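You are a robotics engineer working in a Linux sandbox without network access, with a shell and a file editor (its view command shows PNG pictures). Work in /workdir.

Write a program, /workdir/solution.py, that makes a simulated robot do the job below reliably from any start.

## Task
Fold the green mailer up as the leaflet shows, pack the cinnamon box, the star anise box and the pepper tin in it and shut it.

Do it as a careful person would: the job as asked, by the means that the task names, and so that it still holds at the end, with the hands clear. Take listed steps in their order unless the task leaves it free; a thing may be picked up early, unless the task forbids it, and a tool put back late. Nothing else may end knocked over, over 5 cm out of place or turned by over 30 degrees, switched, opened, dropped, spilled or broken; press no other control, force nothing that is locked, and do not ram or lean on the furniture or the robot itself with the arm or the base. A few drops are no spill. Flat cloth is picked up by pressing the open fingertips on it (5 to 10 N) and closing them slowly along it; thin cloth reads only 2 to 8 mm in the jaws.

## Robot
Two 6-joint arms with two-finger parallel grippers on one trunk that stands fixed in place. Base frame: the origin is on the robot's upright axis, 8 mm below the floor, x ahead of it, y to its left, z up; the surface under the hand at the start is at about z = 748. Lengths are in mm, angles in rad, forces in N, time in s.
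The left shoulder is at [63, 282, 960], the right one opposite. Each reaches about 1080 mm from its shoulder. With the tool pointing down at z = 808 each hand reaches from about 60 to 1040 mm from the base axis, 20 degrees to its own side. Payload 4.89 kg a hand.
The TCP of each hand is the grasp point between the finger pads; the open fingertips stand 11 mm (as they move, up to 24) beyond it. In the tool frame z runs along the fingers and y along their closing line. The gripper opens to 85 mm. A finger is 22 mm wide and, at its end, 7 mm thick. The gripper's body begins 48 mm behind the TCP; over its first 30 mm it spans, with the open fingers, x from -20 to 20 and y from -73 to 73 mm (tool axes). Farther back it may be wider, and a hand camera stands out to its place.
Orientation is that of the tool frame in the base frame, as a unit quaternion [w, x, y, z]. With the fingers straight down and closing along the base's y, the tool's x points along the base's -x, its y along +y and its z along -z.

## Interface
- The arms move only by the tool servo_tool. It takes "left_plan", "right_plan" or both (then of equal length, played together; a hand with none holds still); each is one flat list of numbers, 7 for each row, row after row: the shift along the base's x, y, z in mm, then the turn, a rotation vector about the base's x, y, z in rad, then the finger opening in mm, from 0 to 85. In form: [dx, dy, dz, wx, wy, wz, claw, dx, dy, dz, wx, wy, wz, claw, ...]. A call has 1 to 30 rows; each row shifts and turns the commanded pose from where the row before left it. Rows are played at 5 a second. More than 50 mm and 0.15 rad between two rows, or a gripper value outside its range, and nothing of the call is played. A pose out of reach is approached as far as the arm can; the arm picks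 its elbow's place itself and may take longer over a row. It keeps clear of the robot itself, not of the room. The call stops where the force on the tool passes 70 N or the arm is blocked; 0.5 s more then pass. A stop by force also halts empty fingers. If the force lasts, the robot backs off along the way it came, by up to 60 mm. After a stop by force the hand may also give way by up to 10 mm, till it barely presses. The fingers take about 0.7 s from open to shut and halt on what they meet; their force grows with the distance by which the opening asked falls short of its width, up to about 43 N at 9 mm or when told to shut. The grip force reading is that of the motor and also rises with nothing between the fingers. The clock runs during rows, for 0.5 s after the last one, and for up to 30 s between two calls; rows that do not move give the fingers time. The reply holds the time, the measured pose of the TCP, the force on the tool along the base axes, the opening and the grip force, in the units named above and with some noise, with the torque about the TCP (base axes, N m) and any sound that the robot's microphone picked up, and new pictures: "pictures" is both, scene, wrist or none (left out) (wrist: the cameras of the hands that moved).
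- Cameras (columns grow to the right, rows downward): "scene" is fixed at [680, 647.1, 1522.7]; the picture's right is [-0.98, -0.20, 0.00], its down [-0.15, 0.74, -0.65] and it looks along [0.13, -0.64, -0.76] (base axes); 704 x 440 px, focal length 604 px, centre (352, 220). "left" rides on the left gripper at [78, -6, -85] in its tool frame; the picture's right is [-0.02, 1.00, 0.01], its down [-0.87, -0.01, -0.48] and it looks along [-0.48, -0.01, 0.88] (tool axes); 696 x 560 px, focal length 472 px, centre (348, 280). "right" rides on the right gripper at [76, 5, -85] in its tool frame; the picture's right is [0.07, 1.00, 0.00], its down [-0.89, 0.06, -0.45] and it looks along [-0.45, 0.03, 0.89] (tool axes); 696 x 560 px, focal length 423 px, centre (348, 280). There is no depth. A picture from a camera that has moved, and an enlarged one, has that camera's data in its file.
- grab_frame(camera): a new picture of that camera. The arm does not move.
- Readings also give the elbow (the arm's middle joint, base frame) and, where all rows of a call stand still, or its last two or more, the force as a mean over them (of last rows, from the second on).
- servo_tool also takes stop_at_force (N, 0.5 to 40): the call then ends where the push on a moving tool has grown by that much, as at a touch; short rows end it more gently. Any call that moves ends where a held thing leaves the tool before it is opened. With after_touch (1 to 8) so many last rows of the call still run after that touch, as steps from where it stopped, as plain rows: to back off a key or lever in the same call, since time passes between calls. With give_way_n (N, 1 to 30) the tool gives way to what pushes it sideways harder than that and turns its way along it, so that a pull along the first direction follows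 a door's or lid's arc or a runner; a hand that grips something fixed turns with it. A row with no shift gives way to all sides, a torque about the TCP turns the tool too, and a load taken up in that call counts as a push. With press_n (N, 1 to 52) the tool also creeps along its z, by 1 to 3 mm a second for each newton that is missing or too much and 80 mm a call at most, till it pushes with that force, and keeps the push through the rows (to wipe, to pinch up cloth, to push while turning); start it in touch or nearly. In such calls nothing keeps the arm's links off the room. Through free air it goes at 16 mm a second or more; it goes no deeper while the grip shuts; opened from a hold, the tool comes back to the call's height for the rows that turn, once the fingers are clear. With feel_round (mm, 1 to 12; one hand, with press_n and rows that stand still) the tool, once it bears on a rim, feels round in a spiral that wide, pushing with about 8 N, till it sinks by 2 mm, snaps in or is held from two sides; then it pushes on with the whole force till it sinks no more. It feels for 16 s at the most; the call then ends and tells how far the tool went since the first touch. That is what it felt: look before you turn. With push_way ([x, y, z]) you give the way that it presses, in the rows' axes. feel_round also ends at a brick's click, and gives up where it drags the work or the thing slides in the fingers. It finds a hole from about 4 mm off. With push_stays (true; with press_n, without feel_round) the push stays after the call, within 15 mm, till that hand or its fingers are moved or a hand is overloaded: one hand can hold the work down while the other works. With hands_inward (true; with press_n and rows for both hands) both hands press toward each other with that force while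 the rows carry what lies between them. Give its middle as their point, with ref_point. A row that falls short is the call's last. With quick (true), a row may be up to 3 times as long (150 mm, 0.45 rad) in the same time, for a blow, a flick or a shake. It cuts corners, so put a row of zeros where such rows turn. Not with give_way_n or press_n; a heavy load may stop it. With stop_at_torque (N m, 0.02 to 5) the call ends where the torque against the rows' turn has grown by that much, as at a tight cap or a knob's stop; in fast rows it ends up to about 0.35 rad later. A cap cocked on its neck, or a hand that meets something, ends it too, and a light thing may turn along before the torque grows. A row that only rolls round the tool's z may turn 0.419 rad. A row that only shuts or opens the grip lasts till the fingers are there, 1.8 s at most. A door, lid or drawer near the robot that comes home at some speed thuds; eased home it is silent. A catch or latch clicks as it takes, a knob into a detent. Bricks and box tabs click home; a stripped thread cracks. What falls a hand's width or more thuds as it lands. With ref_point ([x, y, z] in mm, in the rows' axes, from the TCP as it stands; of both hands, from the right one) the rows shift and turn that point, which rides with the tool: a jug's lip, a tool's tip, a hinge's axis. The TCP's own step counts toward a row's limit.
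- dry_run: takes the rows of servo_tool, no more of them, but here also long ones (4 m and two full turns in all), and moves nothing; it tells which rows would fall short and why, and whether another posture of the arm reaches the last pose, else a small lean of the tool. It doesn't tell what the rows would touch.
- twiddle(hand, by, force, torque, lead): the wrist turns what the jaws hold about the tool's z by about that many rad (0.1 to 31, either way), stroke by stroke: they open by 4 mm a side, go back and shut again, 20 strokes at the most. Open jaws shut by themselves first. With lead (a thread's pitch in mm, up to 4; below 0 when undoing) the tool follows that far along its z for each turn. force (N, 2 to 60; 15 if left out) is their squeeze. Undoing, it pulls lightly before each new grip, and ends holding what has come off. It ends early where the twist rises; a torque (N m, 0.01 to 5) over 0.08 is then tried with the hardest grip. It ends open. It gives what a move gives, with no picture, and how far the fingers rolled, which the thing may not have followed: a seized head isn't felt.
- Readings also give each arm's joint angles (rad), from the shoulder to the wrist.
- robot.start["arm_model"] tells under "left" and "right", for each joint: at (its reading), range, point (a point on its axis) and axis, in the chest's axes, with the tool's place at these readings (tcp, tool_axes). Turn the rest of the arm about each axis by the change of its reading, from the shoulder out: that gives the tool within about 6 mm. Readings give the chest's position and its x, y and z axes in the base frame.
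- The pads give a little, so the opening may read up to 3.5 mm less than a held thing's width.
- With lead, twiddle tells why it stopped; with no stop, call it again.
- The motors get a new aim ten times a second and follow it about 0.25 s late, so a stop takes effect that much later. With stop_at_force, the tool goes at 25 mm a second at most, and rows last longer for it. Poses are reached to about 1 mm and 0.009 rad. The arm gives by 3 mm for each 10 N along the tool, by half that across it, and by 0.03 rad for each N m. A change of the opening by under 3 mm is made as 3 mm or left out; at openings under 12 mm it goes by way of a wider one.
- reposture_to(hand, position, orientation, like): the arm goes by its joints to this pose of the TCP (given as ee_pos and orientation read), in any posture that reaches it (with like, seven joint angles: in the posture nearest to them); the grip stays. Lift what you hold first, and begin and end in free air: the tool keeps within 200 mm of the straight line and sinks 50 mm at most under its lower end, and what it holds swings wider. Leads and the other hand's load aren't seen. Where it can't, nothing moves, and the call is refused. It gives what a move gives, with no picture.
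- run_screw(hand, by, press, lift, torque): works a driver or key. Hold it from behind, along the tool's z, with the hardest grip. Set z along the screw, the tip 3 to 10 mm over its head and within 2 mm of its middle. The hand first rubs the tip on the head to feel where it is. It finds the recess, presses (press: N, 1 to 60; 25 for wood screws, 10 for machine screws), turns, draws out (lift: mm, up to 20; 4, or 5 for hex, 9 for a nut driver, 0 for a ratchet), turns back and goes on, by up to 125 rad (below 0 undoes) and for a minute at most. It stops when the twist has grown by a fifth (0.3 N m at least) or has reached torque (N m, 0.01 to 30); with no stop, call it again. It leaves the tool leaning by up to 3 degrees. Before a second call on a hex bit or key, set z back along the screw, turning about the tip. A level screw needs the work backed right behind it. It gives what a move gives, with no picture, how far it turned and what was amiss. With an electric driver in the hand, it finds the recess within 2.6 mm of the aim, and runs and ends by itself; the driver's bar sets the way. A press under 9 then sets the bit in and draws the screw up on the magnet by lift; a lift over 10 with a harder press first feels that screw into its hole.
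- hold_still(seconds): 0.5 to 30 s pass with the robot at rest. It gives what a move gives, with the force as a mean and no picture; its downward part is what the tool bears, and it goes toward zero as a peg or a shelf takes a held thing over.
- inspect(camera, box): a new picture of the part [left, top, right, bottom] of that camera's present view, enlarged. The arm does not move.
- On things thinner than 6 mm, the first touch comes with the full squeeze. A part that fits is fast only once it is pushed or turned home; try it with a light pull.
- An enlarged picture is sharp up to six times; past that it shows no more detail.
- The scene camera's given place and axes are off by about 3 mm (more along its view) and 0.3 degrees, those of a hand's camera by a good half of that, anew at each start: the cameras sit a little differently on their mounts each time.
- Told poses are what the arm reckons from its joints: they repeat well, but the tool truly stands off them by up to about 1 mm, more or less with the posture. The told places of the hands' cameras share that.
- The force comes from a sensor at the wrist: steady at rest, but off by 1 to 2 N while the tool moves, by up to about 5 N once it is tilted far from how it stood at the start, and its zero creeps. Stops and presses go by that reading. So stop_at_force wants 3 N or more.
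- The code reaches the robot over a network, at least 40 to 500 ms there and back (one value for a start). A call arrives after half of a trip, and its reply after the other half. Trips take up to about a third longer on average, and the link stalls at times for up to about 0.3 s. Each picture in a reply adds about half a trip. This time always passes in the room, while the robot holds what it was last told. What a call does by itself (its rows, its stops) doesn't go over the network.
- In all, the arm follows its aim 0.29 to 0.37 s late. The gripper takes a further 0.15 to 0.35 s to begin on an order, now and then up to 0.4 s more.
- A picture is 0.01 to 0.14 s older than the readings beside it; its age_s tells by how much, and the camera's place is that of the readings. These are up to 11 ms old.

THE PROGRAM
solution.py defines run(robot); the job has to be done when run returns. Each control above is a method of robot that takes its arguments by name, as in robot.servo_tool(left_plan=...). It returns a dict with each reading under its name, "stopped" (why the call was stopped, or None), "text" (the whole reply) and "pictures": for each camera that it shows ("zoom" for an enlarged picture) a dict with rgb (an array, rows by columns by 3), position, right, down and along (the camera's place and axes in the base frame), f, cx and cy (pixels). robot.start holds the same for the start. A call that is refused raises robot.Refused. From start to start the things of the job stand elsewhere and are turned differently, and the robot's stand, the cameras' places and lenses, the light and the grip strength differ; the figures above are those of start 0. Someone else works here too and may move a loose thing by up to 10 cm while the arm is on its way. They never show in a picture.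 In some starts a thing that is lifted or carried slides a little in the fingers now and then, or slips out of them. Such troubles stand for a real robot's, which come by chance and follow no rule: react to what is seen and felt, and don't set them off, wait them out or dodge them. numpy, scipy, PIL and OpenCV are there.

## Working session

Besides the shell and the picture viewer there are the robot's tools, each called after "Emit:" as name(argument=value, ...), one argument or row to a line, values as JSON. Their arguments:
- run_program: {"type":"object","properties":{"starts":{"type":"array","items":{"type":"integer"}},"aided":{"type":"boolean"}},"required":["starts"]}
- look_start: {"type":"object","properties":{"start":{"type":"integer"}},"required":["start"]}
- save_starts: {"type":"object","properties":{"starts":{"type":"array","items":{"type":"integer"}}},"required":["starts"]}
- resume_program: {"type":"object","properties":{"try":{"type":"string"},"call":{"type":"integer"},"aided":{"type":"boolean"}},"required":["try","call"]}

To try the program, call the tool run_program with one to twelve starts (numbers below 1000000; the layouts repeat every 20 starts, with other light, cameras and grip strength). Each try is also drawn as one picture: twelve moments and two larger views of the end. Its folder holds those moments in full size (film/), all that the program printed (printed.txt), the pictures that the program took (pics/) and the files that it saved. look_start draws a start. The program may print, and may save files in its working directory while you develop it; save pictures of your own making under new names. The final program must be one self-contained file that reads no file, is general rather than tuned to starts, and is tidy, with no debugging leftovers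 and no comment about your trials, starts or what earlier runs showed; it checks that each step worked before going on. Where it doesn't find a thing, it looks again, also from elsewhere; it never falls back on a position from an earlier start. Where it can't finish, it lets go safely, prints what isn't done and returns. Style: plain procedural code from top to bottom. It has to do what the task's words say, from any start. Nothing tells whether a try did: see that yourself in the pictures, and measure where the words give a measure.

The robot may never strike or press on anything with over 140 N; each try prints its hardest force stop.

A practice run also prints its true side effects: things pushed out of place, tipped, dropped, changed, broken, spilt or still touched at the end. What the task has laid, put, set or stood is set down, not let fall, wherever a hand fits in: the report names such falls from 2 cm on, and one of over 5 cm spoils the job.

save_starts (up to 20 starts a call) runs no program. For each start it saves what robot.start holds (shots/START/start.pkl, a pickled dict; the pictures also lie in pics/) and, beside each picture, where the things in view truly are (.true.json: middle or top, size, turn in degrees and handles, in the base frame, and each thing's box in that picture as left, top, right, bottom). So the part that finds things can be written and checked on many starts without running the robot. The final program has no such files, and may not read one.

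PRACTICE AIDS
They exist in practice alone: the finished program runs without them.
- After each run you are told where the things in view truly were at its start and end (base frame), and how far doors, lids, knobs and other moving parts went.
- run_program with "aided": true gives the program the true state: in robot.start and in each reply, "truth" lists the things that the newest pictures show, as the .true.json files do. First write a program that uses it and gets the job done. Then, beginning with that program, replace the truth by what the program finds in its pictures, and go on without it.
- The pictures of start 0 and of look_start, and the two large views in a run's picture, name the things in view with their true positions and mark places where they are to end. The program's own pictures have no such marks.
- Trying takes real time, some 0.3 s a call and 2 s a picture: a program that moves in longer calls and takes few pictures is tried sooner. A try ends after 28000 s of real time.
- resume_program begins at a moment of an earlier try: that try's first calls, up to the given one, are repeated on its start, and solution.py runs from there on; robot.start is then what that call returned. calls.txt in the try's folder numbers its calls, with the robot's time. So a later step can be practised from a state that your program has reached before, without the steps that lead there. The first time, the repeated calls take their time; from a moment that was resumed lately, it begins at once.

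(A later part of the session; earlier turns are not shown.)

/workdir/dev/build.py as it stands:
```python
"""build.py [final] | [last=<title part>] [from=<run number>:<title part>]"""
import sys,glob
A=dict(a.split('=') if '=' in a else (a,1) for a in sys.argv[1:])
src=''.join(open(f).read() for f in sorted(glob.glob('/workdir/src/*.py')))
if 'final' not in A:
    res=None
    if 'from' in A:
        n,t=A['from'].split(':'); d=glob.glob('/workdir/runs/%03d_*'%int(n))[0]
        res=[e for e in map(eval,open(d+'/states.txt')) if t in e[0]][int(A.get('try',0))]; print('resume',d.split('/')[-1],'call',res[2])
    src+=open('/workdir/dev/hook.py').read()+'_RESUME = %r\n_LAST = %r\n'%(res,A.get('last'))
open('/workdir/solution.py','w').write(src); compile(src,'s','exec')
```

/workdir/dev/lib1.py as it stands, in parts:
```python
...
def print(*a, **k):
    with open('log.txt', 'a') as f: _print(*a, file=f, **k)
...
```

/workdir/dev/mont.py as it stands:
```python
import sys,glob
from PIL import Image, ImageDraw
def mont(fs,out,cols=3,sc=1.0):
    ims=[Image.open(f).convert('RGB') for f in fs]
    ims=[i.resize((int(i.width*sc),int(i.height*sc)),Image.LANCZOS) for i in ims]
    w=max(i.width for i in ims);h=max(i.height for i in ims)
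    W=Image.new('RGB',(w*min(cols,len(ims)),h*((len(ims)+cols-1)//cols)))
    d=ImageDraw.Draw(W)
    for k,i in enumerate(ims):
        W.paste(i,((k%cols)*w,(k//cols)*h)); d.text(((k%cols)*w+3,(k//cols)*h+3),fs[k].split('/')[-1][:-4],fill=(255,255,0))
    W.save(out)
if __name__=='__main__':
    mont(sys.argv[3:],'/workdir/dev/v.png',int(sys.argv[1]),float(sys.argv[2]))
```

```bash
cd /workdir && grep -E "slide_to|press|feel" runs/042_start41/log.txt | cut -c1-150 | head -16; echo; sed -n '/^prepare/,$p' runs/042_start45/log.txt | grep '^\. ' | cut -c1-150; echo; grep -E " (prise|press):" runs/042_start50/log.txt | cut -c1-150 | sed -n 3,14p; python3 -c "
for l in open('runs/042_start50/states.txt'):
    e=eval(l); print(e[0][:22],'%.0f %.0f %.1f;'%(e[3].get('x',0),e[3].get('y',0),e[3].get('yaw',0)),end=' ')"
```

```text
. 11 feel_card:5 t=20 R[-72 -40 5] w0.0 F[0 -0 3]  box -0 -1 -0
. ! 11 feel_card stopped in row 13 (right hand): the force on the tool changed by as much as was asked; the commanded pose now 
. 12 feel_card:5 t=23 L[72 51 5] w0.0 F[1 0 2]  box -0 -1 -0
. ! 12 feel_card stopped in row 13 (left hand): the force on the tool changed by as much as was asked; the commanded pose now l
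. 13 feel_card:8 t=25 R[-72 -39 120] w0.0 F[0 -1 0] L[72 51 120] w0.0 F[0 -0 -1]  box -0 -1 -0
. 62 press:2 t=118 R[-42 -75 10] w0.0 F[0 -0 1] L[42 85 10] w0.0 F[1 -1 1]  box -0 -0 -0
. 63 press:7 t=120 R[-42 -74 4] w0.0 F[-1 1 5] L[41 85 4] w0.0 F[0 0 4]  box -0 -0 -0
. 64 press:7 t=121 R[-42 -74 4] w0.0 F[-3 2 13] L[41 85 4] w0.0 F[0 3 13]  box -0 -0 -0
. 65 slide_to:11 t=128 R[-138 51 4] w0.0 F[-0 -6 12] L[33 107 4] w0.0 F[1 6 14]  box -52 57 -32
. 66 slide_to:11 t=130 R[-147 79 4] w0.0 F[-1 -6 13] L[33 90 3] w0.0 F[0 7 14]  box -59 58 -43
. 72 press:2 t=141 R[23 -82 11] w0.0 F[-0 0 -0] L[-24 92 11] w0.0 F[0 -0 1]  box 0 -0 -0
. 73 press:7 t=144 R[23 -82 4] w0.0 F[-1 0 4] L[-24 92 4] w0.0 F[-0 0 5]  box 0 -0 -0
. 74 press:7 t=145 R[23 -82 4] w0.0 F[-3 0 12] L[-24 92 4] w0.0 F[-1 1 12]  box 0 -0 -0
. 75 press:7 t=146 R[23 -82 4] w0.0 F[-3 0 12] L[-24 92 4] w0.0 F[-2 2 14]  box 0 -0 -0
. 76 slide_to:11 t=153 R[-96 -32 4] w0.0 F[4 -7 12] L[27 99 4] w0.0 F[-4 5 15]  box -25 15 -41
. 82 press:2 t=164 R[76 -45 10] w0.0 F[-0 0 0] L[-76 55 11] w0.0 F[0 1 1]  box -0 -1 0

. 61 prise_front_wall:3 t=118 R[25 -122 70] w0.0 F[1 0 1] L[15 10 70] w0.0 F[-0 -1 -1]  box -0 -0 -0
. 62 press:2 t=120 L[20 10 16] w0.0 F[0 -1 -1]  box -0 -0 -0
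. 63 press:7 t=123 L[20 10 10] w0.0 F[0 -3 17]  box -0 -0 -0
. 64 press:7 t=125 L[20 10 10] w0.0 F[-0 -7 46]  box -0 -0 -0
. 65 prise:6 t=127 R[25 -123 8] w0.0 F[0 0 -0] L[20 10 10] w0.0 F[0 -6 46]  box -0 -0 -0
. 66 prise:8 t=129 R[25 -123 -2] w0.0 F[0 -0 2] L[20 10 10] w0.0 F[0 -6 46]  box -0 -0 -0
. 67 prise:12 t=131 R[24 -119 -3] w0.0 F[-1 -16 3] L[20 10 10] w0.0 F[1 2 45]  box -0 -0 -0
. 68 prise:12 t=133 R[24 -119 -3] w0.0 F[-3 -25 4] L[20 10 10] w0.0 F[2 12 42]  box -0 -0 -0
. 69 prise:12 t=134 R[24 -119 -3] w0.0 F[-4 -31 5] L[19 9 10] w0.0 F[2 14 42]  box -0 -1 -0
. 70 prise:17 t=136 R[26 -117 4] w0.0 F[0 0 1]  box 1 2 1

. 64 press:7 t=143 R[111 5 4] w0.0 F[1 -2 10] L[-112 5 4] w0.0 F[-1 -2 9]  box -0 -1 0
. 65 press:7 t=144 R[111 5 3] w0.0 F[1 -3 13] L[-112 5 3] w0.0 F[-2 -3 14]  box -0 -1 0
. 72 press:2 t=161 L[20 9 16] w0.0 F[-0 1 -1]  box 0 -1 0
. 73 press:7 t=164 L[20 9 10] w0.0 F[-1 -3 11]  box 0 -1 0
. 74 press:7 t=166 L[20 9 10] w0.0 F[-3 -9 32]  box 0 -1 0
. 75 press:7 t=168 L[20 10 10] w0.0 F[-3 -12 44]  box 0 -1 0
. 76 press:7 t=170 L[20 10 10] w0.0 F[-3 -13 48]  box 0 0 0
. 77 prise:6 t=173 R[25 -120 8] w0.0 F[-0 0 -0] L[20 10 10] w0.0 F[-3 -13 48]  box 0 0 0
. 78 prise:8 t=175 R[25 -120 1] w0.0 F[3 -2 8] L[20 10 10] w0.0 F[-3 -12 47]  box 0 0 0
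. 79 prise:12 t=177 R[24 -114 1] w0.0 F[3 -14 10] L[20 10 10] w0.0 F[-3 -3 45]  box 0 0 0
. 80 prise:12 t=179 R[24 -114 1] w0.0 F[3 -23 13] L[20 10 10] w0.0 F[1 6 42]  box 0 0 0
. 81 prise:12 t=181 R[24 -114 1] w0.0 F[4 -29 14] L[20 10 10] w0.0 F[2 14 41]  box 0 0 0
lay out the blank 0 0 0.0; lift the front wall 748 18 -87.0; crease the back wall 748 18 -87.0; raise the lid 766 18 -86.5; make room for the hand 767 18 -85.9; stand the back wall up 767 18 -85.9; stand the front wall u 765 19 -86.5; fold the right ears in 772 19 -84.7; fold the left ears in 774 21 -84.9; lift the left side 776 20 -84.8; roll and lock the left 778 19 -85.1; lift the right side 780 17 -85.6; roll and lock the righ 780 17 -85.8; pack the star anise bo 781 16 -85.5; pack the pepper tin 782 16 -85.5; pack the cinnamon box 782 15 -85.4; look 782 15 -85.5; fold the right wing 782 15 -85.5; fold the tuck flap 783 15 -85.3; fold the left wing 784 15 -85.0; shut the lid 785 15 -85.2; 
```

```bash
cd /workdir && grep '^\. ' runs/042_start41/log.txt | tail -4 | cut -c1-170; tail -2 runs/042_start41/calls.txt runs/042_start45/calls.txt; ls runs/042_start45/film; python3 dev/mont.py 2 1 $(ls runs/042_start41/film/*|tail -2) $(ls runs/042_start45/film/*|tail -2)
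```

```text
. 83 press:7 t=166 R[76 -45 4] w0.0 F[-0 -0 6] L[-76 55 4] w0.0 F[-0 1 5]  box -0 -1 0
. 84 press:7 t=168 R[76 -45 4] w0.0 F[-2 -2 12] L[-76 55 4] w0.0 F[-1 1 12]  box -0 -1 0
. 85 press:7 t=169 R[76 -45 4] w0.0 F[-2 -2 15] L[-76 55 4] w0.0 F[-2 1 14]  box -0 -1 0
. 86 slide_to:11 t=171 R[63 -48 5] w0.0 F[-0 -0 0] L[-83 58 5] w0.0 F[1 -1 4]  box -9 -0 -3
00_0s.png
01_17s.png
02_30s.png
03_38s.png
04_52s.png
05_69s.png
06_81s.png
07_91s.png
08_106s.png
09_113s.png
10_127s.png
11_136s.pngtail: option used in invalid context -- 2
```

View /workdir/dev/v.png

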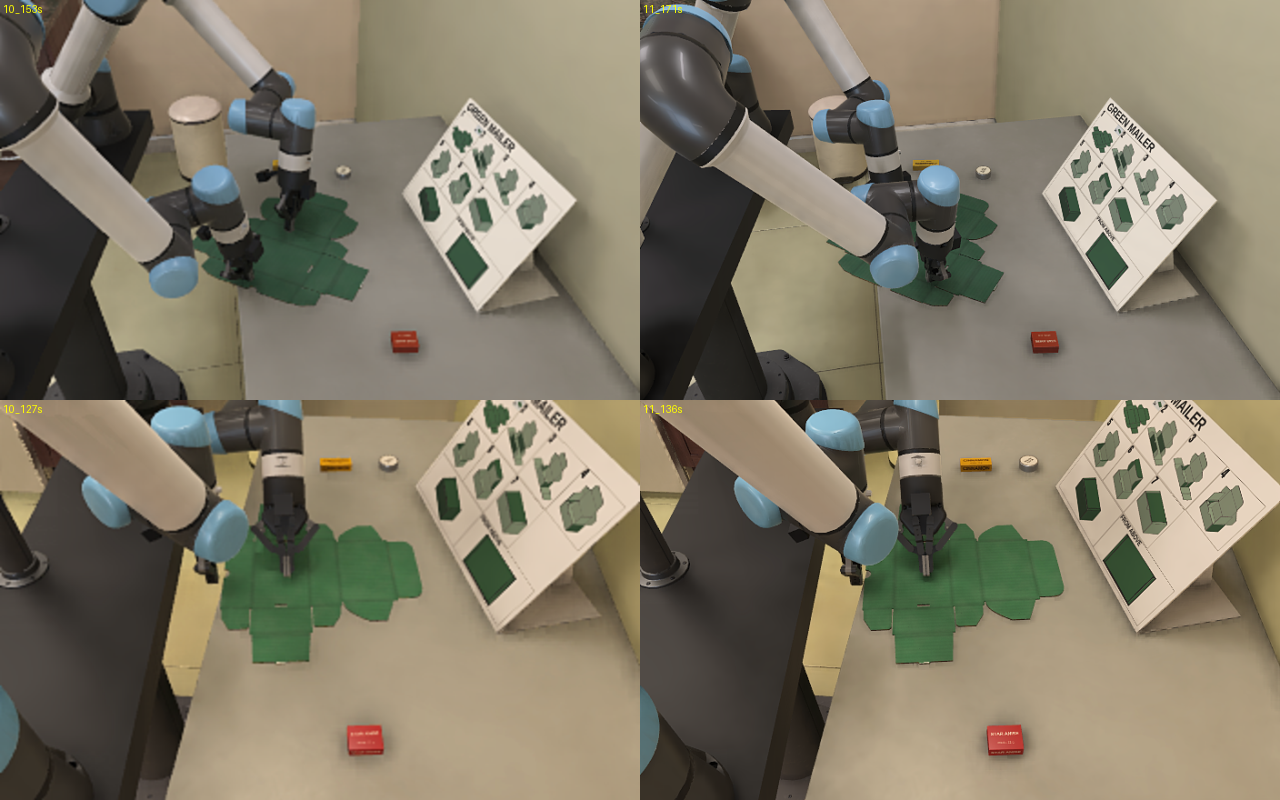

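```bash
cd /workdir; wc -l src/*.py dev/hook.py dev/build.py; cat src/a_head.py src/b_motion.py
```

```text
  123 src/a_head.py
  154 src/b_motion.py
  203 src/c_vision.py
  115 src/d_place.py
  188 src/e_spices.py
  310 src/f_fold.py
   58 src/g_run.py
   64 dev/hook.py
   11 dev/build.py
 1226 total
"""Folds the green mailer as its leaflet shows, packs the three spices in it and shuts it.

Most places are given in the mailer's frame: its origin lies on the table under the middle of the
base, X points to the right, Y toward the lid and Z up. The base is 2a long and 2b wide, the walls
are H high. A side s is 1 for right and -1 for left. Lengths are in mm, angles in degrees.
A pose is (TCP position, tool axes, opening) in the robot's base frame.
"""
import re

import cv2
import numpy as np
from scipy.spatial.transform import Rotation

X, Y, Z = np.eye(3)
SIDES = {1: 'right', -1: 'left'}
HINGES = ['front wall', 'back wall', 'lid', 'tuck flap'] + [
    f'{side} {part}' for side in SIDES.values()
    for part in ('front ear', 'back ear', 'outer wall', 'wall top', 'inner wall', 'lid wing')]
ANISE, TIN, CINNAMON = 'star anise box', 'pepper tin', 'cinnamon box'
LOOKS = {ANISE: ('red', 52, 40), TIN: ('bright', 46, 46), CINNAMON: ('yellow', 75, 30)}
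FINGERTIPS = np.array([[x * i, y * j, z] for x, y, z in ((11, 6.5, 0), (6.5, 12.5, -7))
                       for i in (1, -1) for j in (1, -1)])

link = {}    # the robot, its last reply and what it has heard
aim = {}     # the commanded pose of each hand
box = {}     # the mailer's place, sizes and hinge angles, and the hand cameras' mounting errors
spices = {}  # the place and size of each spice


# ---------------------------------------------------------------- geometry

def unit(v):
    return np.asarray(v, float) / np.linalg.norm(v)


def cs(angle):
    return np.cos(np.radians(angle)), np.sin(np.radians(angle))


def rot(axis, angle):
    return cv2.Rodrigues(axis * np.radians(angle))[0]


def wrap(angle, period=360):
    return (angle + period / 2) % period - period / 2


def sizes():
    return box['a'], box['b'], box['H']


def frame(thing):
    return np.array([thing['x'], thing['y'], thing['z']]), rot(Z, thing['yaw'])


def to_base(points, thing):
    origin, axes = frame(thing)
    return origin + np.asarray(points, float) @ axes.T


def from_base(points, thing):
    origin, axes = frame(thing)
    return (points - origin) @ axes


def panels(a, b, H):
    """The flat blank: name, parent, outward direction, distance of the hinge, outline."""
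    wall, lid, flap, wing = a - 3.6, a - 11, a - 16.5, H - 9.5
    y1 = b + H
    y2 = y1 + 2 * b - 3.5
    y3 = y2 + H - 6
    x1, x2, x3 = a + H, a + H + 7.3, a + 2 * H + 5.2

    def across(half):
        return half + [(-x, y) for x, y in half[::-1]]

    def along(half):
        return half + [(x, -y) for x, y in half[::-1]]

    ear = np.array([(wall, b + 2), (wall + b - 5, b + 2), (wall + b - 5, y1 - 17),
                    (wall + 24, y1 - 3.5), (wall, y1 - 2)])
    result = [('base', None, Y, 0, across([(a, -b), (a, b)])),
              ('front wall', 'base', -Y, b, across([(wall, -b), (wall, -y1)])),
              ('back wall', 'base', Y, b, across([(wall, b), (wall, y1)])),
              ('lid', 'back wall', Y, y1, across([(lid, y1), (lid, y2)])),
              ('tuck flap', 'lid', Y, y2, across([(flap, y2), (flap, y3 - 20), (flap - 20, y3)]))]
    for s, side in SIDES.items():
        for part, parent, hinge, outline in (
                ('front ear', 'front wall', wall, ear * [1, -1]),
                ('back ear', 'back wall', wall, ear),
                ('lid wing', 'lid', lid, [(lid, y1), (lid + 8, y1 + 15), (lid + 20, y1 + 28),
                                          (lid + wing, y1 + wing), (lid + wing, y2 - 23), (lid, y2 - 6)]),
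                ('outer wall', 'base', a, along([(a, b + 1.3), (x1, b + 1.3)])),
                ('wall top', f'{side} outer wall', x1, along([(x1, b - 2.7), (x2, b - 2.7)])),
                ('inner wall', f'{side} wall top', x2, along([(x2, b - 2.7), (x3, b - 6)]))):
            result.append((f'{side} {part}', parent, s * X, hinge, np.multiply(outline, [s, 1])))
    return result


def mailer_faces(mailer):
    """The outlines of the card's panels in the base frame, folded by the hinge angles."""
    origin, axes = frame(mailer)
    placed, faces = {None: (origin + 1.5 * Z, axes)}, []
    for name, parent, out, distance, outline in panels(mailer['a'], mailer['b'], mailer['H']):
        origin, axes = placed[parent]
        folded = axes @ rot(np.array([out[1], -out[0], 0]), mailer.get(name, 0))
        placed[name] = origin + (axes - folded) @ out * distance, folded
        faces.append(placed[name][0] + outline @ folded[:, :2].T)
    return faces


def carton_faces(carton):
    half = [carton['length'] / 2, carton['width'] / 2, carton['height']]
    corners = to_base([np.multiply((x, y, z), half) for z in (0, 1)
                       for x, y in ((1, 1), (1, -1), (-1, -1), (-1, 1))], carton)
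    return [corners[4:]] + [corners[[i, (i + 1) % 4, (i + 1) % 4 + 4, i + 4]] for i in range(4)]


def tin_faces(tin):
    c, n = cs(np.arange(0, 360, 15))
    return [to_base(np.c_[c, n, 0 * c] * tin['width'] / 2 + tin['height'] * Z, tin)]


# ---------------------------------------------------------------- moving

def call(control, **arguments):
    reply = link['reply'] = getattr(link['robot'], control)(**arguments)
    link['clicks'] += len(re.findall(r'heard:.*click', reply['text']))
    return reply


def reading(s, name):
    return np.array(link['reply'][f'{SIDES[s]}_{name}'], float)


def measured(s):
    axes = Rotation.from_quat(np.roll(reading(s, 'orientation'), -1)).as_matrix()
    return reading(s, 'ee_pos'), axes, float(np.clip(reading(s, 'gripper_width'), 0, 85))


def force(s):
    return reading(s, 'ft_force') @ frame(box)[1]


def finger_length(opening):
    """How far the fingertips stand beyond the TCP."""
    return np.sqrt(57.5 ** 2 - (opening / 2 - 5.5) ** 2) - 33


def fingertips(s):
    position, axes, opening = measured(s)
    return from_base(position + axes[:, 2] * finger_length(opening), box)


def tool(s, out, back, camera):
    """Tool axes of a hand that leans outward and backward, its camera outside (0) or in front (-90)."""
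    z = -unit([s * np.tan(np.radians(out)), np.tan(np.radians(back)), 1])
    c, n = cs(camera)
    x = Rotation.align_vectors([z], [-Z])[0].apply([s * c, n, 0])
    return np.column_stack([x, np.cross(z, x), z])


def at(tips, axes, opening=0, thing=box):
    """The pose that puts the middle between the fingertips at a place in a thing's frame."""
    axes = frame(thing)[1] @ axes
    return to_base(tips, thing) - axes[:, 2] * finger_length(opening), axes, opening


def viewing(s, target, distance, camera=-90, out=0, back=25):
    """The pose from which a hand's camera looks at a point of the base frame; far points are seen aslant."""
    axes = rot(Z, -90) @ tool(s, out, back - np.interp(target[0], [450, 900], [0, 30]), camera)
    return target - axes @ ([77, 0, -85] + distance * np.array([-0.47, 0, 0.88])), axes, 85


def shifted(s, shift):
    return aim[s][0] + frame(box)[1] @ shift, aim[s][1], aim[s][2]


def opened(s, opening):
    return aim[s][0], aim[s][1], opening


def extent(axes, direction):
    """How far the shut fingertips reach in a direction."""
    return (FINGERTIPS @ (direction @ axes)).max()


def behind(hinge, flat, upright, angle, radius, axes):
    """The pose in which the shut fingertips touch the back of a panel folded by an angle."""
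    c, n = cs(angle)
    way = c * upright - n * flat
    tips = hinge + radius * (c * flat + n * upright) - way * (1.5 + extent(axes, way))
    tips[2] = max(tips[2], 1.5 + extent(axes, -Z))
    return at(tips, axes)


def move(ways, step=45, wait=0, carrying=False, **options):
    """Takes one hand or both through their poses, in rows of at most step mm, then waits some rows.
    Gives False where an awaited touch or the loss of a carried thing has cut the way short."""
    ways = {s: way if isinstance(way, list) else [way] for s, way in ways.items()}
    rows, last = [], {s: aim[s] for s in ways}
    for leg in range(max(map(len, ways.values()))):
        goal = {s: way[min(leg, len(way) - 1)] for s, way in ways.items()}
        change = {s: np.r_[goal[s][0] - last[s][0], Rotation.from_matrix(goal[s][1] @ last[s][1].T).as_rotvec()]
                  for s in ways}
        count = 1 + int(max(max(np.linalg.norm(c[:3]) / step, np.linalg.norm(c[3:]) / 0.14) for c in change.values()))
        rows += [(leg, {s: [*change[s] / count, goal[s][2]] for s in ways})] * count
        last = goal
    rows += [(leg, {s: [0] * 6 + [last[s][2]] for s in ways})] * wait
    for first in range(0, len(rows), 30):
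        part = rows[first:first + 30]
        reply = call('servo_tool', **{f'{SIDES[s]}_plan': [float(v) for _, row in part for v in row[s]] for s in ways},
                     **options)
        stopped = reply['stopped']
        if not stopped and 'out of reach' not in reply['text']:
            continue
        remaining = {s: [aim[s]] for s in SIDES}
        for s in SIDES:
            aim[s] = measured(s)[:2] + (last.get(s, aim[s])[2],)
        if stopped and 'left the tool' in stopped:
            if carrying:
                return False
            leg = part[:int(re.search(r'row (\d+)', stopped + ' row 30')[1])][-1][0]
            remaining.update({s: way[min(leg, len(way) - 1):] for s, way in ways.items()})
            return move(remaining, step, wait, **options)
        if stopped and 'stop_at_force' in options:
            return False
        raise RuntimeError(stopped or 'a pose is out of reach')
    aim.update(last)
    return True


def snapshots(sides):
    return [picture for s in sides for picture in pictures_of(link['robot'].grab_frame(camera=SIDES[s]))]


def press(places, newtons):
    """Presses fingertips on the flat card; places holds (x, y, tool axes, opening) for each hand."""
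    move({s: at([x, y, 9 + extent(axes, -Z)], axes, opening) for s, (x, y, axes, opening) in places.items()},
         step=25, wait=2)
    unloaded = {s: force(s)[2] for s in places}
    depth = dict.fromkeys(places, min(12, 5 + newtons / 4))
    for _ in range(5):
        move({s: shifted(s, -depth[s] * Z) for s in places}, step=2, wait=2)
        missing = {s: newtons + unloaded[s] - force(s)[2] for s in places}
        if max(missing.values()) < 3:
            return
        depth = {s: np.clip(missing[s] / 2.8, 0, 10) for s in places}
    if max(missing.values()) > newtons / 2:
        raise RuntimeError('the fingers found nothing to press on')


def prise(s, hinge, out, length, axes, newtons, angle):
    """Lifts a flat panel by pushing on its cut edge while the other hand holds the card against that."""
    def edge(fold, radius):
        c, n = cs(fold)
        return at(hinge + (radius * c + 1.5 * n + 11) * out + (radius * n - 1.5 * c - 3) * Z, axes)

    move({s: at(hinge + (length + 17) * out + 6 * Z, axes)}, step=25, wait=2)
    unloaded = force(s)
    move({s: edge(0, length + 6)}, step=2)
    depth, more = 0, 4
    for _ in range(6):
        depth += more
        move({s: edge(0, length - depth), -s: shifted(-s, 0.8 * more * out)}, step=2, wait=2)
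        missing = newtons - (force(s) - unloaded) @ out
        if missing < 2:
            break
        more = min(4, missing / 3.5)
    move({s: [edge(fold, length - depth + 3 * cs(fold)[1]) for fold in np.linspace(0, angle, 9)[1:]]}, step=4, wait=2)
    move({s: [edge(angle, length + 8), edge(angle - 10, length + 18)], -s: shifted(-s, -0.8 * depth * out)}, step=6)


def rise(sides, height):
    move({s: shifted(s, max(height - fingertips(s)[2], 0) * Z) for s in sides}, step=15)
```

```bash
cd /workdir; cat src/c_vision.py src/d_place.py
```

```text
# ---------------------------------------------------------------- seeing

def pictures_of(reply):
    """The reply's pictures, with colour measures that are taken relative to the table's colour."""
    result = []
    for camera, picture in reply['pictures'].items():
        log = np.log(cv2.GaussianBlur(picture['rgb'].astype(np.float32), (0, 0), 0.7) + 6)
        tint, bright = log[..., 1:2] - log[..., ::2], log.mean(2)
        plain = (bright > 4.1) & (abs(tint - [-0.06, 0.12]) < [0.2, 0.3]).all(2)
        if not plain.any():
            continue
        green, yellow = np.moveaxis(tint - np.median(tint[plain], 0), 2, 0)
        bright = bright - np.median(bright[plain])
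        card = (green > 0.17) & (yellow > -0.05)
        hidden = (bright < -0.8) & (abs(green) < 0.17)
        votes = np.where(card, 1, np.where(hidden, 0, -1)).astype(np.float32)
        result.append(dict(
            picture, camera=camera, hidden=hidden.astype(np.float32), bright=np.clip(bright, -0.5, 1),
            axes=np.column_stack([picture['right'], picture['down'], picture['along']]),
            green=np.clip(green, 0, 0.4), red=np.clip(-green, 0, 0.7) * (yellow < 0.1 - 1.2 * green),
            yellow=np.clip(yellow, 0, 0.7) * (green < 0.04) * (yellow > -1.5 * green - 0.1),
            votes=cv2.resize(votes, None, fx=0.25, fy=0.25, interpolation=cv2.INTER_AREA)))
    return result


def camera_of(picture):
    """The camera's place and axes, corrected by its mounting error."""
    error = np.array([box.get((picture['camera'], k), 0.0) for k in range(6)])
    return picture['position'] + picture['axes'] @ error[:3], picture['axes'] @ rot(error[3:], 1)


def project(picture, points):
    position, axes = camera_of(picture)
    seen = (points - position) @ axes
    return picture['f'] * seen[..., :2] / np.maximum(seen[..., 2:], 20) + [picture['cx'] - 0.5, picture['cy'] - 0.5]


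def on_plane(picture, pixels, z):
    position, axes = camera_of(picture)
    rays = np.c_[(pixels + 0.5 - [picture['cx'], picture['cy']]) / picture['f'], np.ones(len(pixels))] @ axes.T
    return position + rays * ((z - position[2]) / np.minimum(rays[:, 2:], -0.01))


def sample(image, pixels, outside=0.0):
    return cv2.remap(image, pixels.astype(np.float32), None, cv2.INTER_LINEAR, borderValue=outside)


def silhouette(outlines, shape):
    mask = np.zeros(shape, np.uint8)
    for outline in outlines:
        cv2.fillPoly(mask, [np.int32(np.round(outline * 16))], 1, shift=4)
    return mask


def agreement(mailer, pictures):
    """Green pixels less other pixels under the mailer's silhouette."""
    faces = mailer_faces(mailer)
    corners, ends = np.vstack(faces), np.cumsum([len(face) for face in faces])[:-1]
    return sum((silhouette(np.split((project(p, corners) - 1.5) / 4, ends), p['votes'].shape) * p['votes']).sum()
               for p in pictures)


def match(mailer, pictures, steps):
    """Roughly fits the named numbers of the mailer, in ever smaller steps, to the green areas."""
    best = agreement(mailer, pictures)
    for scale in (1, 0.5, 0.25, 0.1):
        before = None
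        while best != before:
            before = best
            for name, step in steps.items():
                for sign in (1, -1):
                    trial = {**mailer, name: mailer[name] + sign * scale * step}
                    score = agreement(trial, pictures)
                    if score > best + 2:
                        best, mailer = score, trial
    return mailer


def find_edges(thing, picture, search):
    """Seeks colour edges across the thing's silhouette. Gives, for points of the silhouette, their
    make-up from the corners, their offset, the normal, the distance to the edge and if one is there."""
    faces = thing['faces'](thing)
    corners, first, outlines, blends, offsets, normals = np.vstack(faces), 0, [], [], [], []
    for face in faces:
        offset = unit(np.cross(face, np.roll(face, -1, 0)).sum(0)) * thing['thickness'] / 2
        offset *= np.sign(offset @ (picture['position'] - face[0]))
        outline = project(picture, face + offset)
        outlines.append(outline)
        sense = np.sign(cv2.contourArea(np.float32(outline), True))
        for i, step in enumerate(np.roll(outline, -1, 0) - outline):
            count = min(int(np.linalg.norm(step) / 6 + 0.7), 60)
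            for share in (np.arange(count) + 0.5) / max(count, 1):
                blend = np.zeros(len(corners))
                blend[[first + i, first + (i + 1) % len(face)]] = 1 - share, share
                blends.append(blend)
                offsets.append(offset)
                normals.append(sense * unit([step[1], -step[0]]))
        first += len(face)
    blends, offsets = np.reshape(blends, (-1, len(corners))), np.reshape(offsets, (-1, 3))
    normals = np.reshape(normals, (-1, 2))
    if not len(normals):
        return blends, offsets, normals, np.zeros(0), np.zeros(0, bool)
    reach_out = np.arange(-search - 2, search + 2.1, 0.5)
    lines = project(picture, blends @ corners + offsets)[:, None] + reach_out[:, None] * normals[:, None]
    covered = sample(silhouette(outlines, picture['hidden'].shape), lines[:, reach_out >= 3]).any(1)
    keep = ~covered & (sample(picture['hidden'], lines[:, [0, -1]], 1.0).max(1) < 0.5)
    profiles = sample(picture[thing['colour']], lines)[keep]
    fall = np.maximum(profiles[:, :-4] - profiles[:, 4:], 0)
    middles = reach_out[2:-2]
    peak = middles[(fall * (1 - 0.3 * abs(middles) / search)).argmax(1)]
    near = fall * (abs(middles - peak[:, None]) <= 2) + 1e-9
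    return blends[keep], offsets[keep], normals[keep], near @ middles / near.sum(1), fall.max(1) > 0.07


def fit(thing, pictures, spreads, searches=(12, 8, 5, 4, 4)):
    """Fits the named numbers of a thing, each known beforehand to within its spread, to the edges
    in the pictures. Gives the share of the visible silhouette that lies on an edge."""
    names, spread = list(spreads), np.array(list(spreads.values()), float)
    gone, share = np.zeros(len(names)), 0
    for search in searches:
        edges = [find_edges(thing, picture, search) for picture in pictures]

        def positions():
            corners = np.vstack(thing['faces'](thing))
            return np.concatenate([(project(picture, blends @ corners + offsets) * normals).sum(1)
                                   for picture, (blends, offsets, normals, _, _) in zip(pictures, edges)])

        if sum(edge[4].sum() for edge in edges) < 10:
            return 0
        miss, found = (np.concatenate([edge[k] for edge in edges]) for k in (3, 4))
        present, slopes = positions(), []
        for name, step in zip(names, spread / 100):
            thing[name] += step
            slopes.append((positions() - present) * 100)
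            thing[name] -= step
        slopes = np.array(slopes)
        weighted = slopes * found / (1 + (3 * miss / search) ** 2) ** 2 / 4
        change = np.linalg.solve(weighted @ slopes.T + np.eye(len(names)), weighted @ miss - gone)
        gone += change
        for name, step in zip(names, change * spread):
            thing[name] += step
        share = np.mean(found & (abs(miss - change @ slopes) < 2.5))
    return share


def find_blank(pictures):
    """Finds the flat blank wherever it lies and however it is turned."""
    guesses = [match({**box, 'x': x, 'y': 0, 'yaw': yaw}, pictures, {'x': 50, 'y': 50, 'yaw': 15})
               for x in (430, 680) for yaw in range(-180, 180, 45)]
    box.update(max(guesses, key=lambda guess: agreement(guess, pictures)))
    box.update(match(box, pictures, {'x': 10, 'y': 10, 'yaw': 4, 'a': 6, 'b': 3, 'H': 3}))
    return fit(box, pictures, {'x': 30, 'y': 30, 'z': 10, 'yaw': 10, 'a': 8, 'b': 5, 'H': 5}, (20, 14, 10, 7, 5, 4))


def carton_guesses(name, picture):
    colour, length, width = LOOKS[name]
    for level in (0.4, 0.2):
        mask = cv2.morphologyEx(np.uint8(picture[colour] > level), cv2.MORPH_OPEN, np.ones((3, 3)))
        mask = cv2.morphologyEx(mask, cv2.MORPH_CLOSE, np.ones((7, 7)))
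        for contour in cv2.findContours(mask, cv2.RETR_EXTERNAL, cv2.CHAIN_APPROX_SIMPLE)[0]:
            outline = np.float32(on_plane(picture, contour[:, 0], box['z'] + 12)[:, :2])
            (x, y), sides, yaw = cv2.minAreaRect(outline)
            if 0.5 < cv2.contourArea(outline) / (length * width) < 2.5 and max(sides) < length + 40:
                yield x, y, yaw
                yield x, y, yaw + 90


def tin_guesses(picture):
    """Places of discs that are brighter than what lies round them on all sides."""
    grid = np.stack(np.meshgrid(np.arange(100, 1150, 2), np.arange(-650, 650, 2), box['z'] + 18), -1)[:, :, 0]
    flat = sample(picture['bright'], project(picture, grid))
    disc = cv2.morphologyEx(flat, cv2.MORPH_CLOSE, np.ones((3, 3)))
    ways = np.transpose(cs(np.arange(0, 360, 22.5)))
    rims = [np.roll(disc, np.int32(np.round(8 * way)), (0, 1)) - np.roll(flat, np.int32(np.round(14 * way)), (0, 1))
            for way in ways]
    score = cv2.GaussianBlur(np.sort(rims, 0)[1], (0, 0), 1)
    for _ in range(2):
        row, column = np.unravel_index(score.argmax(), score.shape)
        if score[row, column] > 0.09:
            yield grid[row, column, 0], grid[row, column, 1], 0
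        cv2.circle(score, (int(column), int(row)), 15, 0, -1)


def find_spice(name, pictures):
    """Finds a spice on the table and notes it in spices; tells whether it was found."""
    colour, length, width = LOOKS[name]
    spreads = {'x': 15, 'y': 15, 'width': 3, 'height': 1}
    if name != TIN:
        spreads.update(yaw=15, length=4)
    best = 0.55
    for picture in pictures:
        for x, y, yaw in tin_guesses(picture) if name == TIN else carton_guesses(name, picture):
            if not (100 < x < 1150 and abs(y) < 650):
                continue
            spice = dict(x=x, y=y, z=box['z'], yaw=yaw, length=length, width=width, height=18, thickness=0,
                         colour=colour, faces=tin_faces if name == TIN else carton_faces)
            score = fit(spice, pictures, spreads, (10, 7, 5, 4))
            score -= 3 * ((spice['length'] / length - 1) ** 2 + (spice['width'] / width - 1) ** 2)
            if score > best:
                best, spices[name] = score, spice
    return best > 0.55


# ---------------------------------------------------------------- finding and placing the blank

def survey():
    """Measures the blank, and the cameras' mounting errors, from several sides. Gives the pictures."""
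    box.update(dict.fromkeys(HINGES, 0.0), x=600, y=0, z=742, yaw=-90, a=88, b=53, H=57,
               thickness=3, colour='green', faces=mailer_faces)
    errors = {(side, k): spread for side in SIDES.values() for k, spread in enumerate([2, 2, 3, 0.2, 0.2, 0.2])}
    box.update(dict.fromkeys(errors, 0.0))
    pictures = pictures_of(link['reply'])
    for elsewhere in (480, 650, 560, 420):
        middle = to_base(35 * Y, box) if find_blank(pictures) > 0.4 else np.array([elsewhere, 0, 742])
        middle = np.clip(middle, [430, -120, 725], [760, 120, 760])
        move({s: viewing(s, middle - s * 200 * Y, 460) for s in SIDES}, wait=2)
        pictures = snapshots(SIDES)
        box.update(z=742, a=88, b=53, H=57)
        if find_blank(pictures) < 0.6:
            continue
        for camera in (-20, 40):
            move({s: viewing(s, middle - s * 20 * Y, 420, camera, 8, -camera / 3) for s in SIDES}, wait=2)
            pictures += snapshots(SIDES)
        if fit(box, pictures, {'x': 30, 'y': 30, 'z': 10, 'yaw': 10, 'a': 8, 'b': 5, 'H': 5, **errors}) < 0.7:
            continue
        box['z'] += feel_card()
        fit(box, pictures, {'x': 30, 'y': 30, 'yaw': 10, 'a': 8, 'b': 5, 'H': 5, **errors})
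        return pictures
    raise RuntimeError('the mailer was not found')


def holds(line, radius):
    """Two places for the fingertips on a line, in the mailer's frame, through the middle of the base."""
    axes = rot(Z, line)
    places = {s: (*(s * radius * axes[:, 0] + 5 * Y)[:2], axes @ tool(s, 12, 0, -90), 0) for s in SIDES}
    move({s: [at([x, y, z], axes) for z in (170, 25)] for s, (x, y, axes, _) in places.items()}, wait=1)
    return places


def feel_card():
    """Touches the flat card with both hands; gives how much higher it lies than was thought."""
    holds(-90 - box['yaw'], 85)
    heights = []
    for s in SIDES:
        if move({s: shifted(s, -35 * Z)}, step=2, stop_at_force=6):
            raise RuntimeError('the card was not felt')
        heights.append(fingertips(s)[2] - extent(aim[s][1], -Z) - 3)
    rise(SIDES, 120)
    return np.mean(heights)


def look(*doubtful, sides=tuple(SIDES)):
    """Finds anew where the mailer stands and how its hinges stand, above all the doubtful ones."""
    rise(sides, box['H'] + 25)
    pictures = []
    for out, back, distance in ((12, 2, 390), (5, 8, 490), (20, 15, 450)):
        middle = to_base([0, 10, 40], box)
        move({s: viewing(s, middle - s * 40 * Y, distance, -45, out, back) for s in sides}, wait=2)
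        pictures = snapshots(sides) + pictures
        for name in doubtful:
            box[name] = max(range(-30, 121, 10),
                            key=lambda angle: agreement({**box, name: angle}, pictures) - abs(angle - box[name]) / 4)
        spreads = {'x': 15, 'y': 15, 'yaw': 8, **{name: 12 if name in doubtful else 2 for name in HINGES}}
        guesses = [dict(box), dict(match(box, pictures, {'x': 40, 'y': 40, 'yaw': 12}))]
        shares = [fit(guess, pictures, spreads) for guess in guesses]
        if max(shares) > 0.5:
            box.update(guesses[np.argmax(shares)])
            return
    raise RuntimeError('the mailer was not recognised')


def table_margin(points, known):
    """How far points lie behind any front edge that the table, which bears the known points, can have."""
    normals = np.array(cs(np.arange(-24, 25, 6)))
    return (np.asarray(points)[..., :2] @ normals - (known[:, :2] @ normals).min(0)).min(-1)


def choose_site(known):
    """Where the blank is to lie: square to the robot, on the table and no nearer to the leaflet."""
    a, b, H = sizes()
    farthest = np.vstack(mailer_faces(box))[:, 0].max() - (3 * b + 2 * H - 9.5)
    site = {**box, 'x': min(farthest, 700), 'y': np.clip(to_base(35 * Y, box)[1], -20, 20), 'yaw': -90}
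    borne = to_base([[a, -b, 0], [-a, -b, 0], [-a - H - 25, -30, 0]], site)
    site['x'] += max(0, 5 - table_margin(borne, known).min())
    return site


def course(site, turn):
    """The mailer's places on its way to a site; while it turns it keeps away from the leaflet."""
    start, end = to_base(35 * Y, box), to_base(35 * Y, site)
    pivot = end - min(abs(turn), 25) * X
    stations = [(middle, 0) for middle in np.linspace(start, pivot, 4)[1:]]
    stations += [(pivot, angle) for angle in np.linspace(0, turn, 2 + int(abs(turn) / 8))[1:]] + [(end, turn)]
    places = []
    for middle, angle in stations:
        x, y, _ = middle - 35 * rot(Z, box['yaw'] + angle)[:, 1]
        places.append({**box, 'x': x, 'y': y, 'yaw': box['yaw'] + angle})
    return places


def slide_to(site):
    """Slides and turns the mailer, stroke by stroke, under the fingertips of both hands."""
    for _ in range(8):
        turn = wrap(site['yaw'] - box['yaw'])
        if abs(turn) < 5 and np.hypot(site['x'] - box['x'], site['y'] - box['y']) < 15:
            return
        stroke = np.clip(turn, -60, 60)
        places = holds(0, box['a'] + 25) if abs(turn) < 20 else holds(turn - stroke / 2, 90)
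        press(places, 14)
        axes = frame(box)[1]
        stations = course(site, stroke)[:None if stroke == turn else -1]
        move({s: [(to_base(from_base(aim[s][0], box), place), frame(place)[1] @ axes.T @ aim[s][1], 0)
                  for place in stations] for s in SIDES}, step=8, wait=1)
        box.update(stations[-1])
        look()
    raise RuntimeError('the mailer would not slide into place')
```

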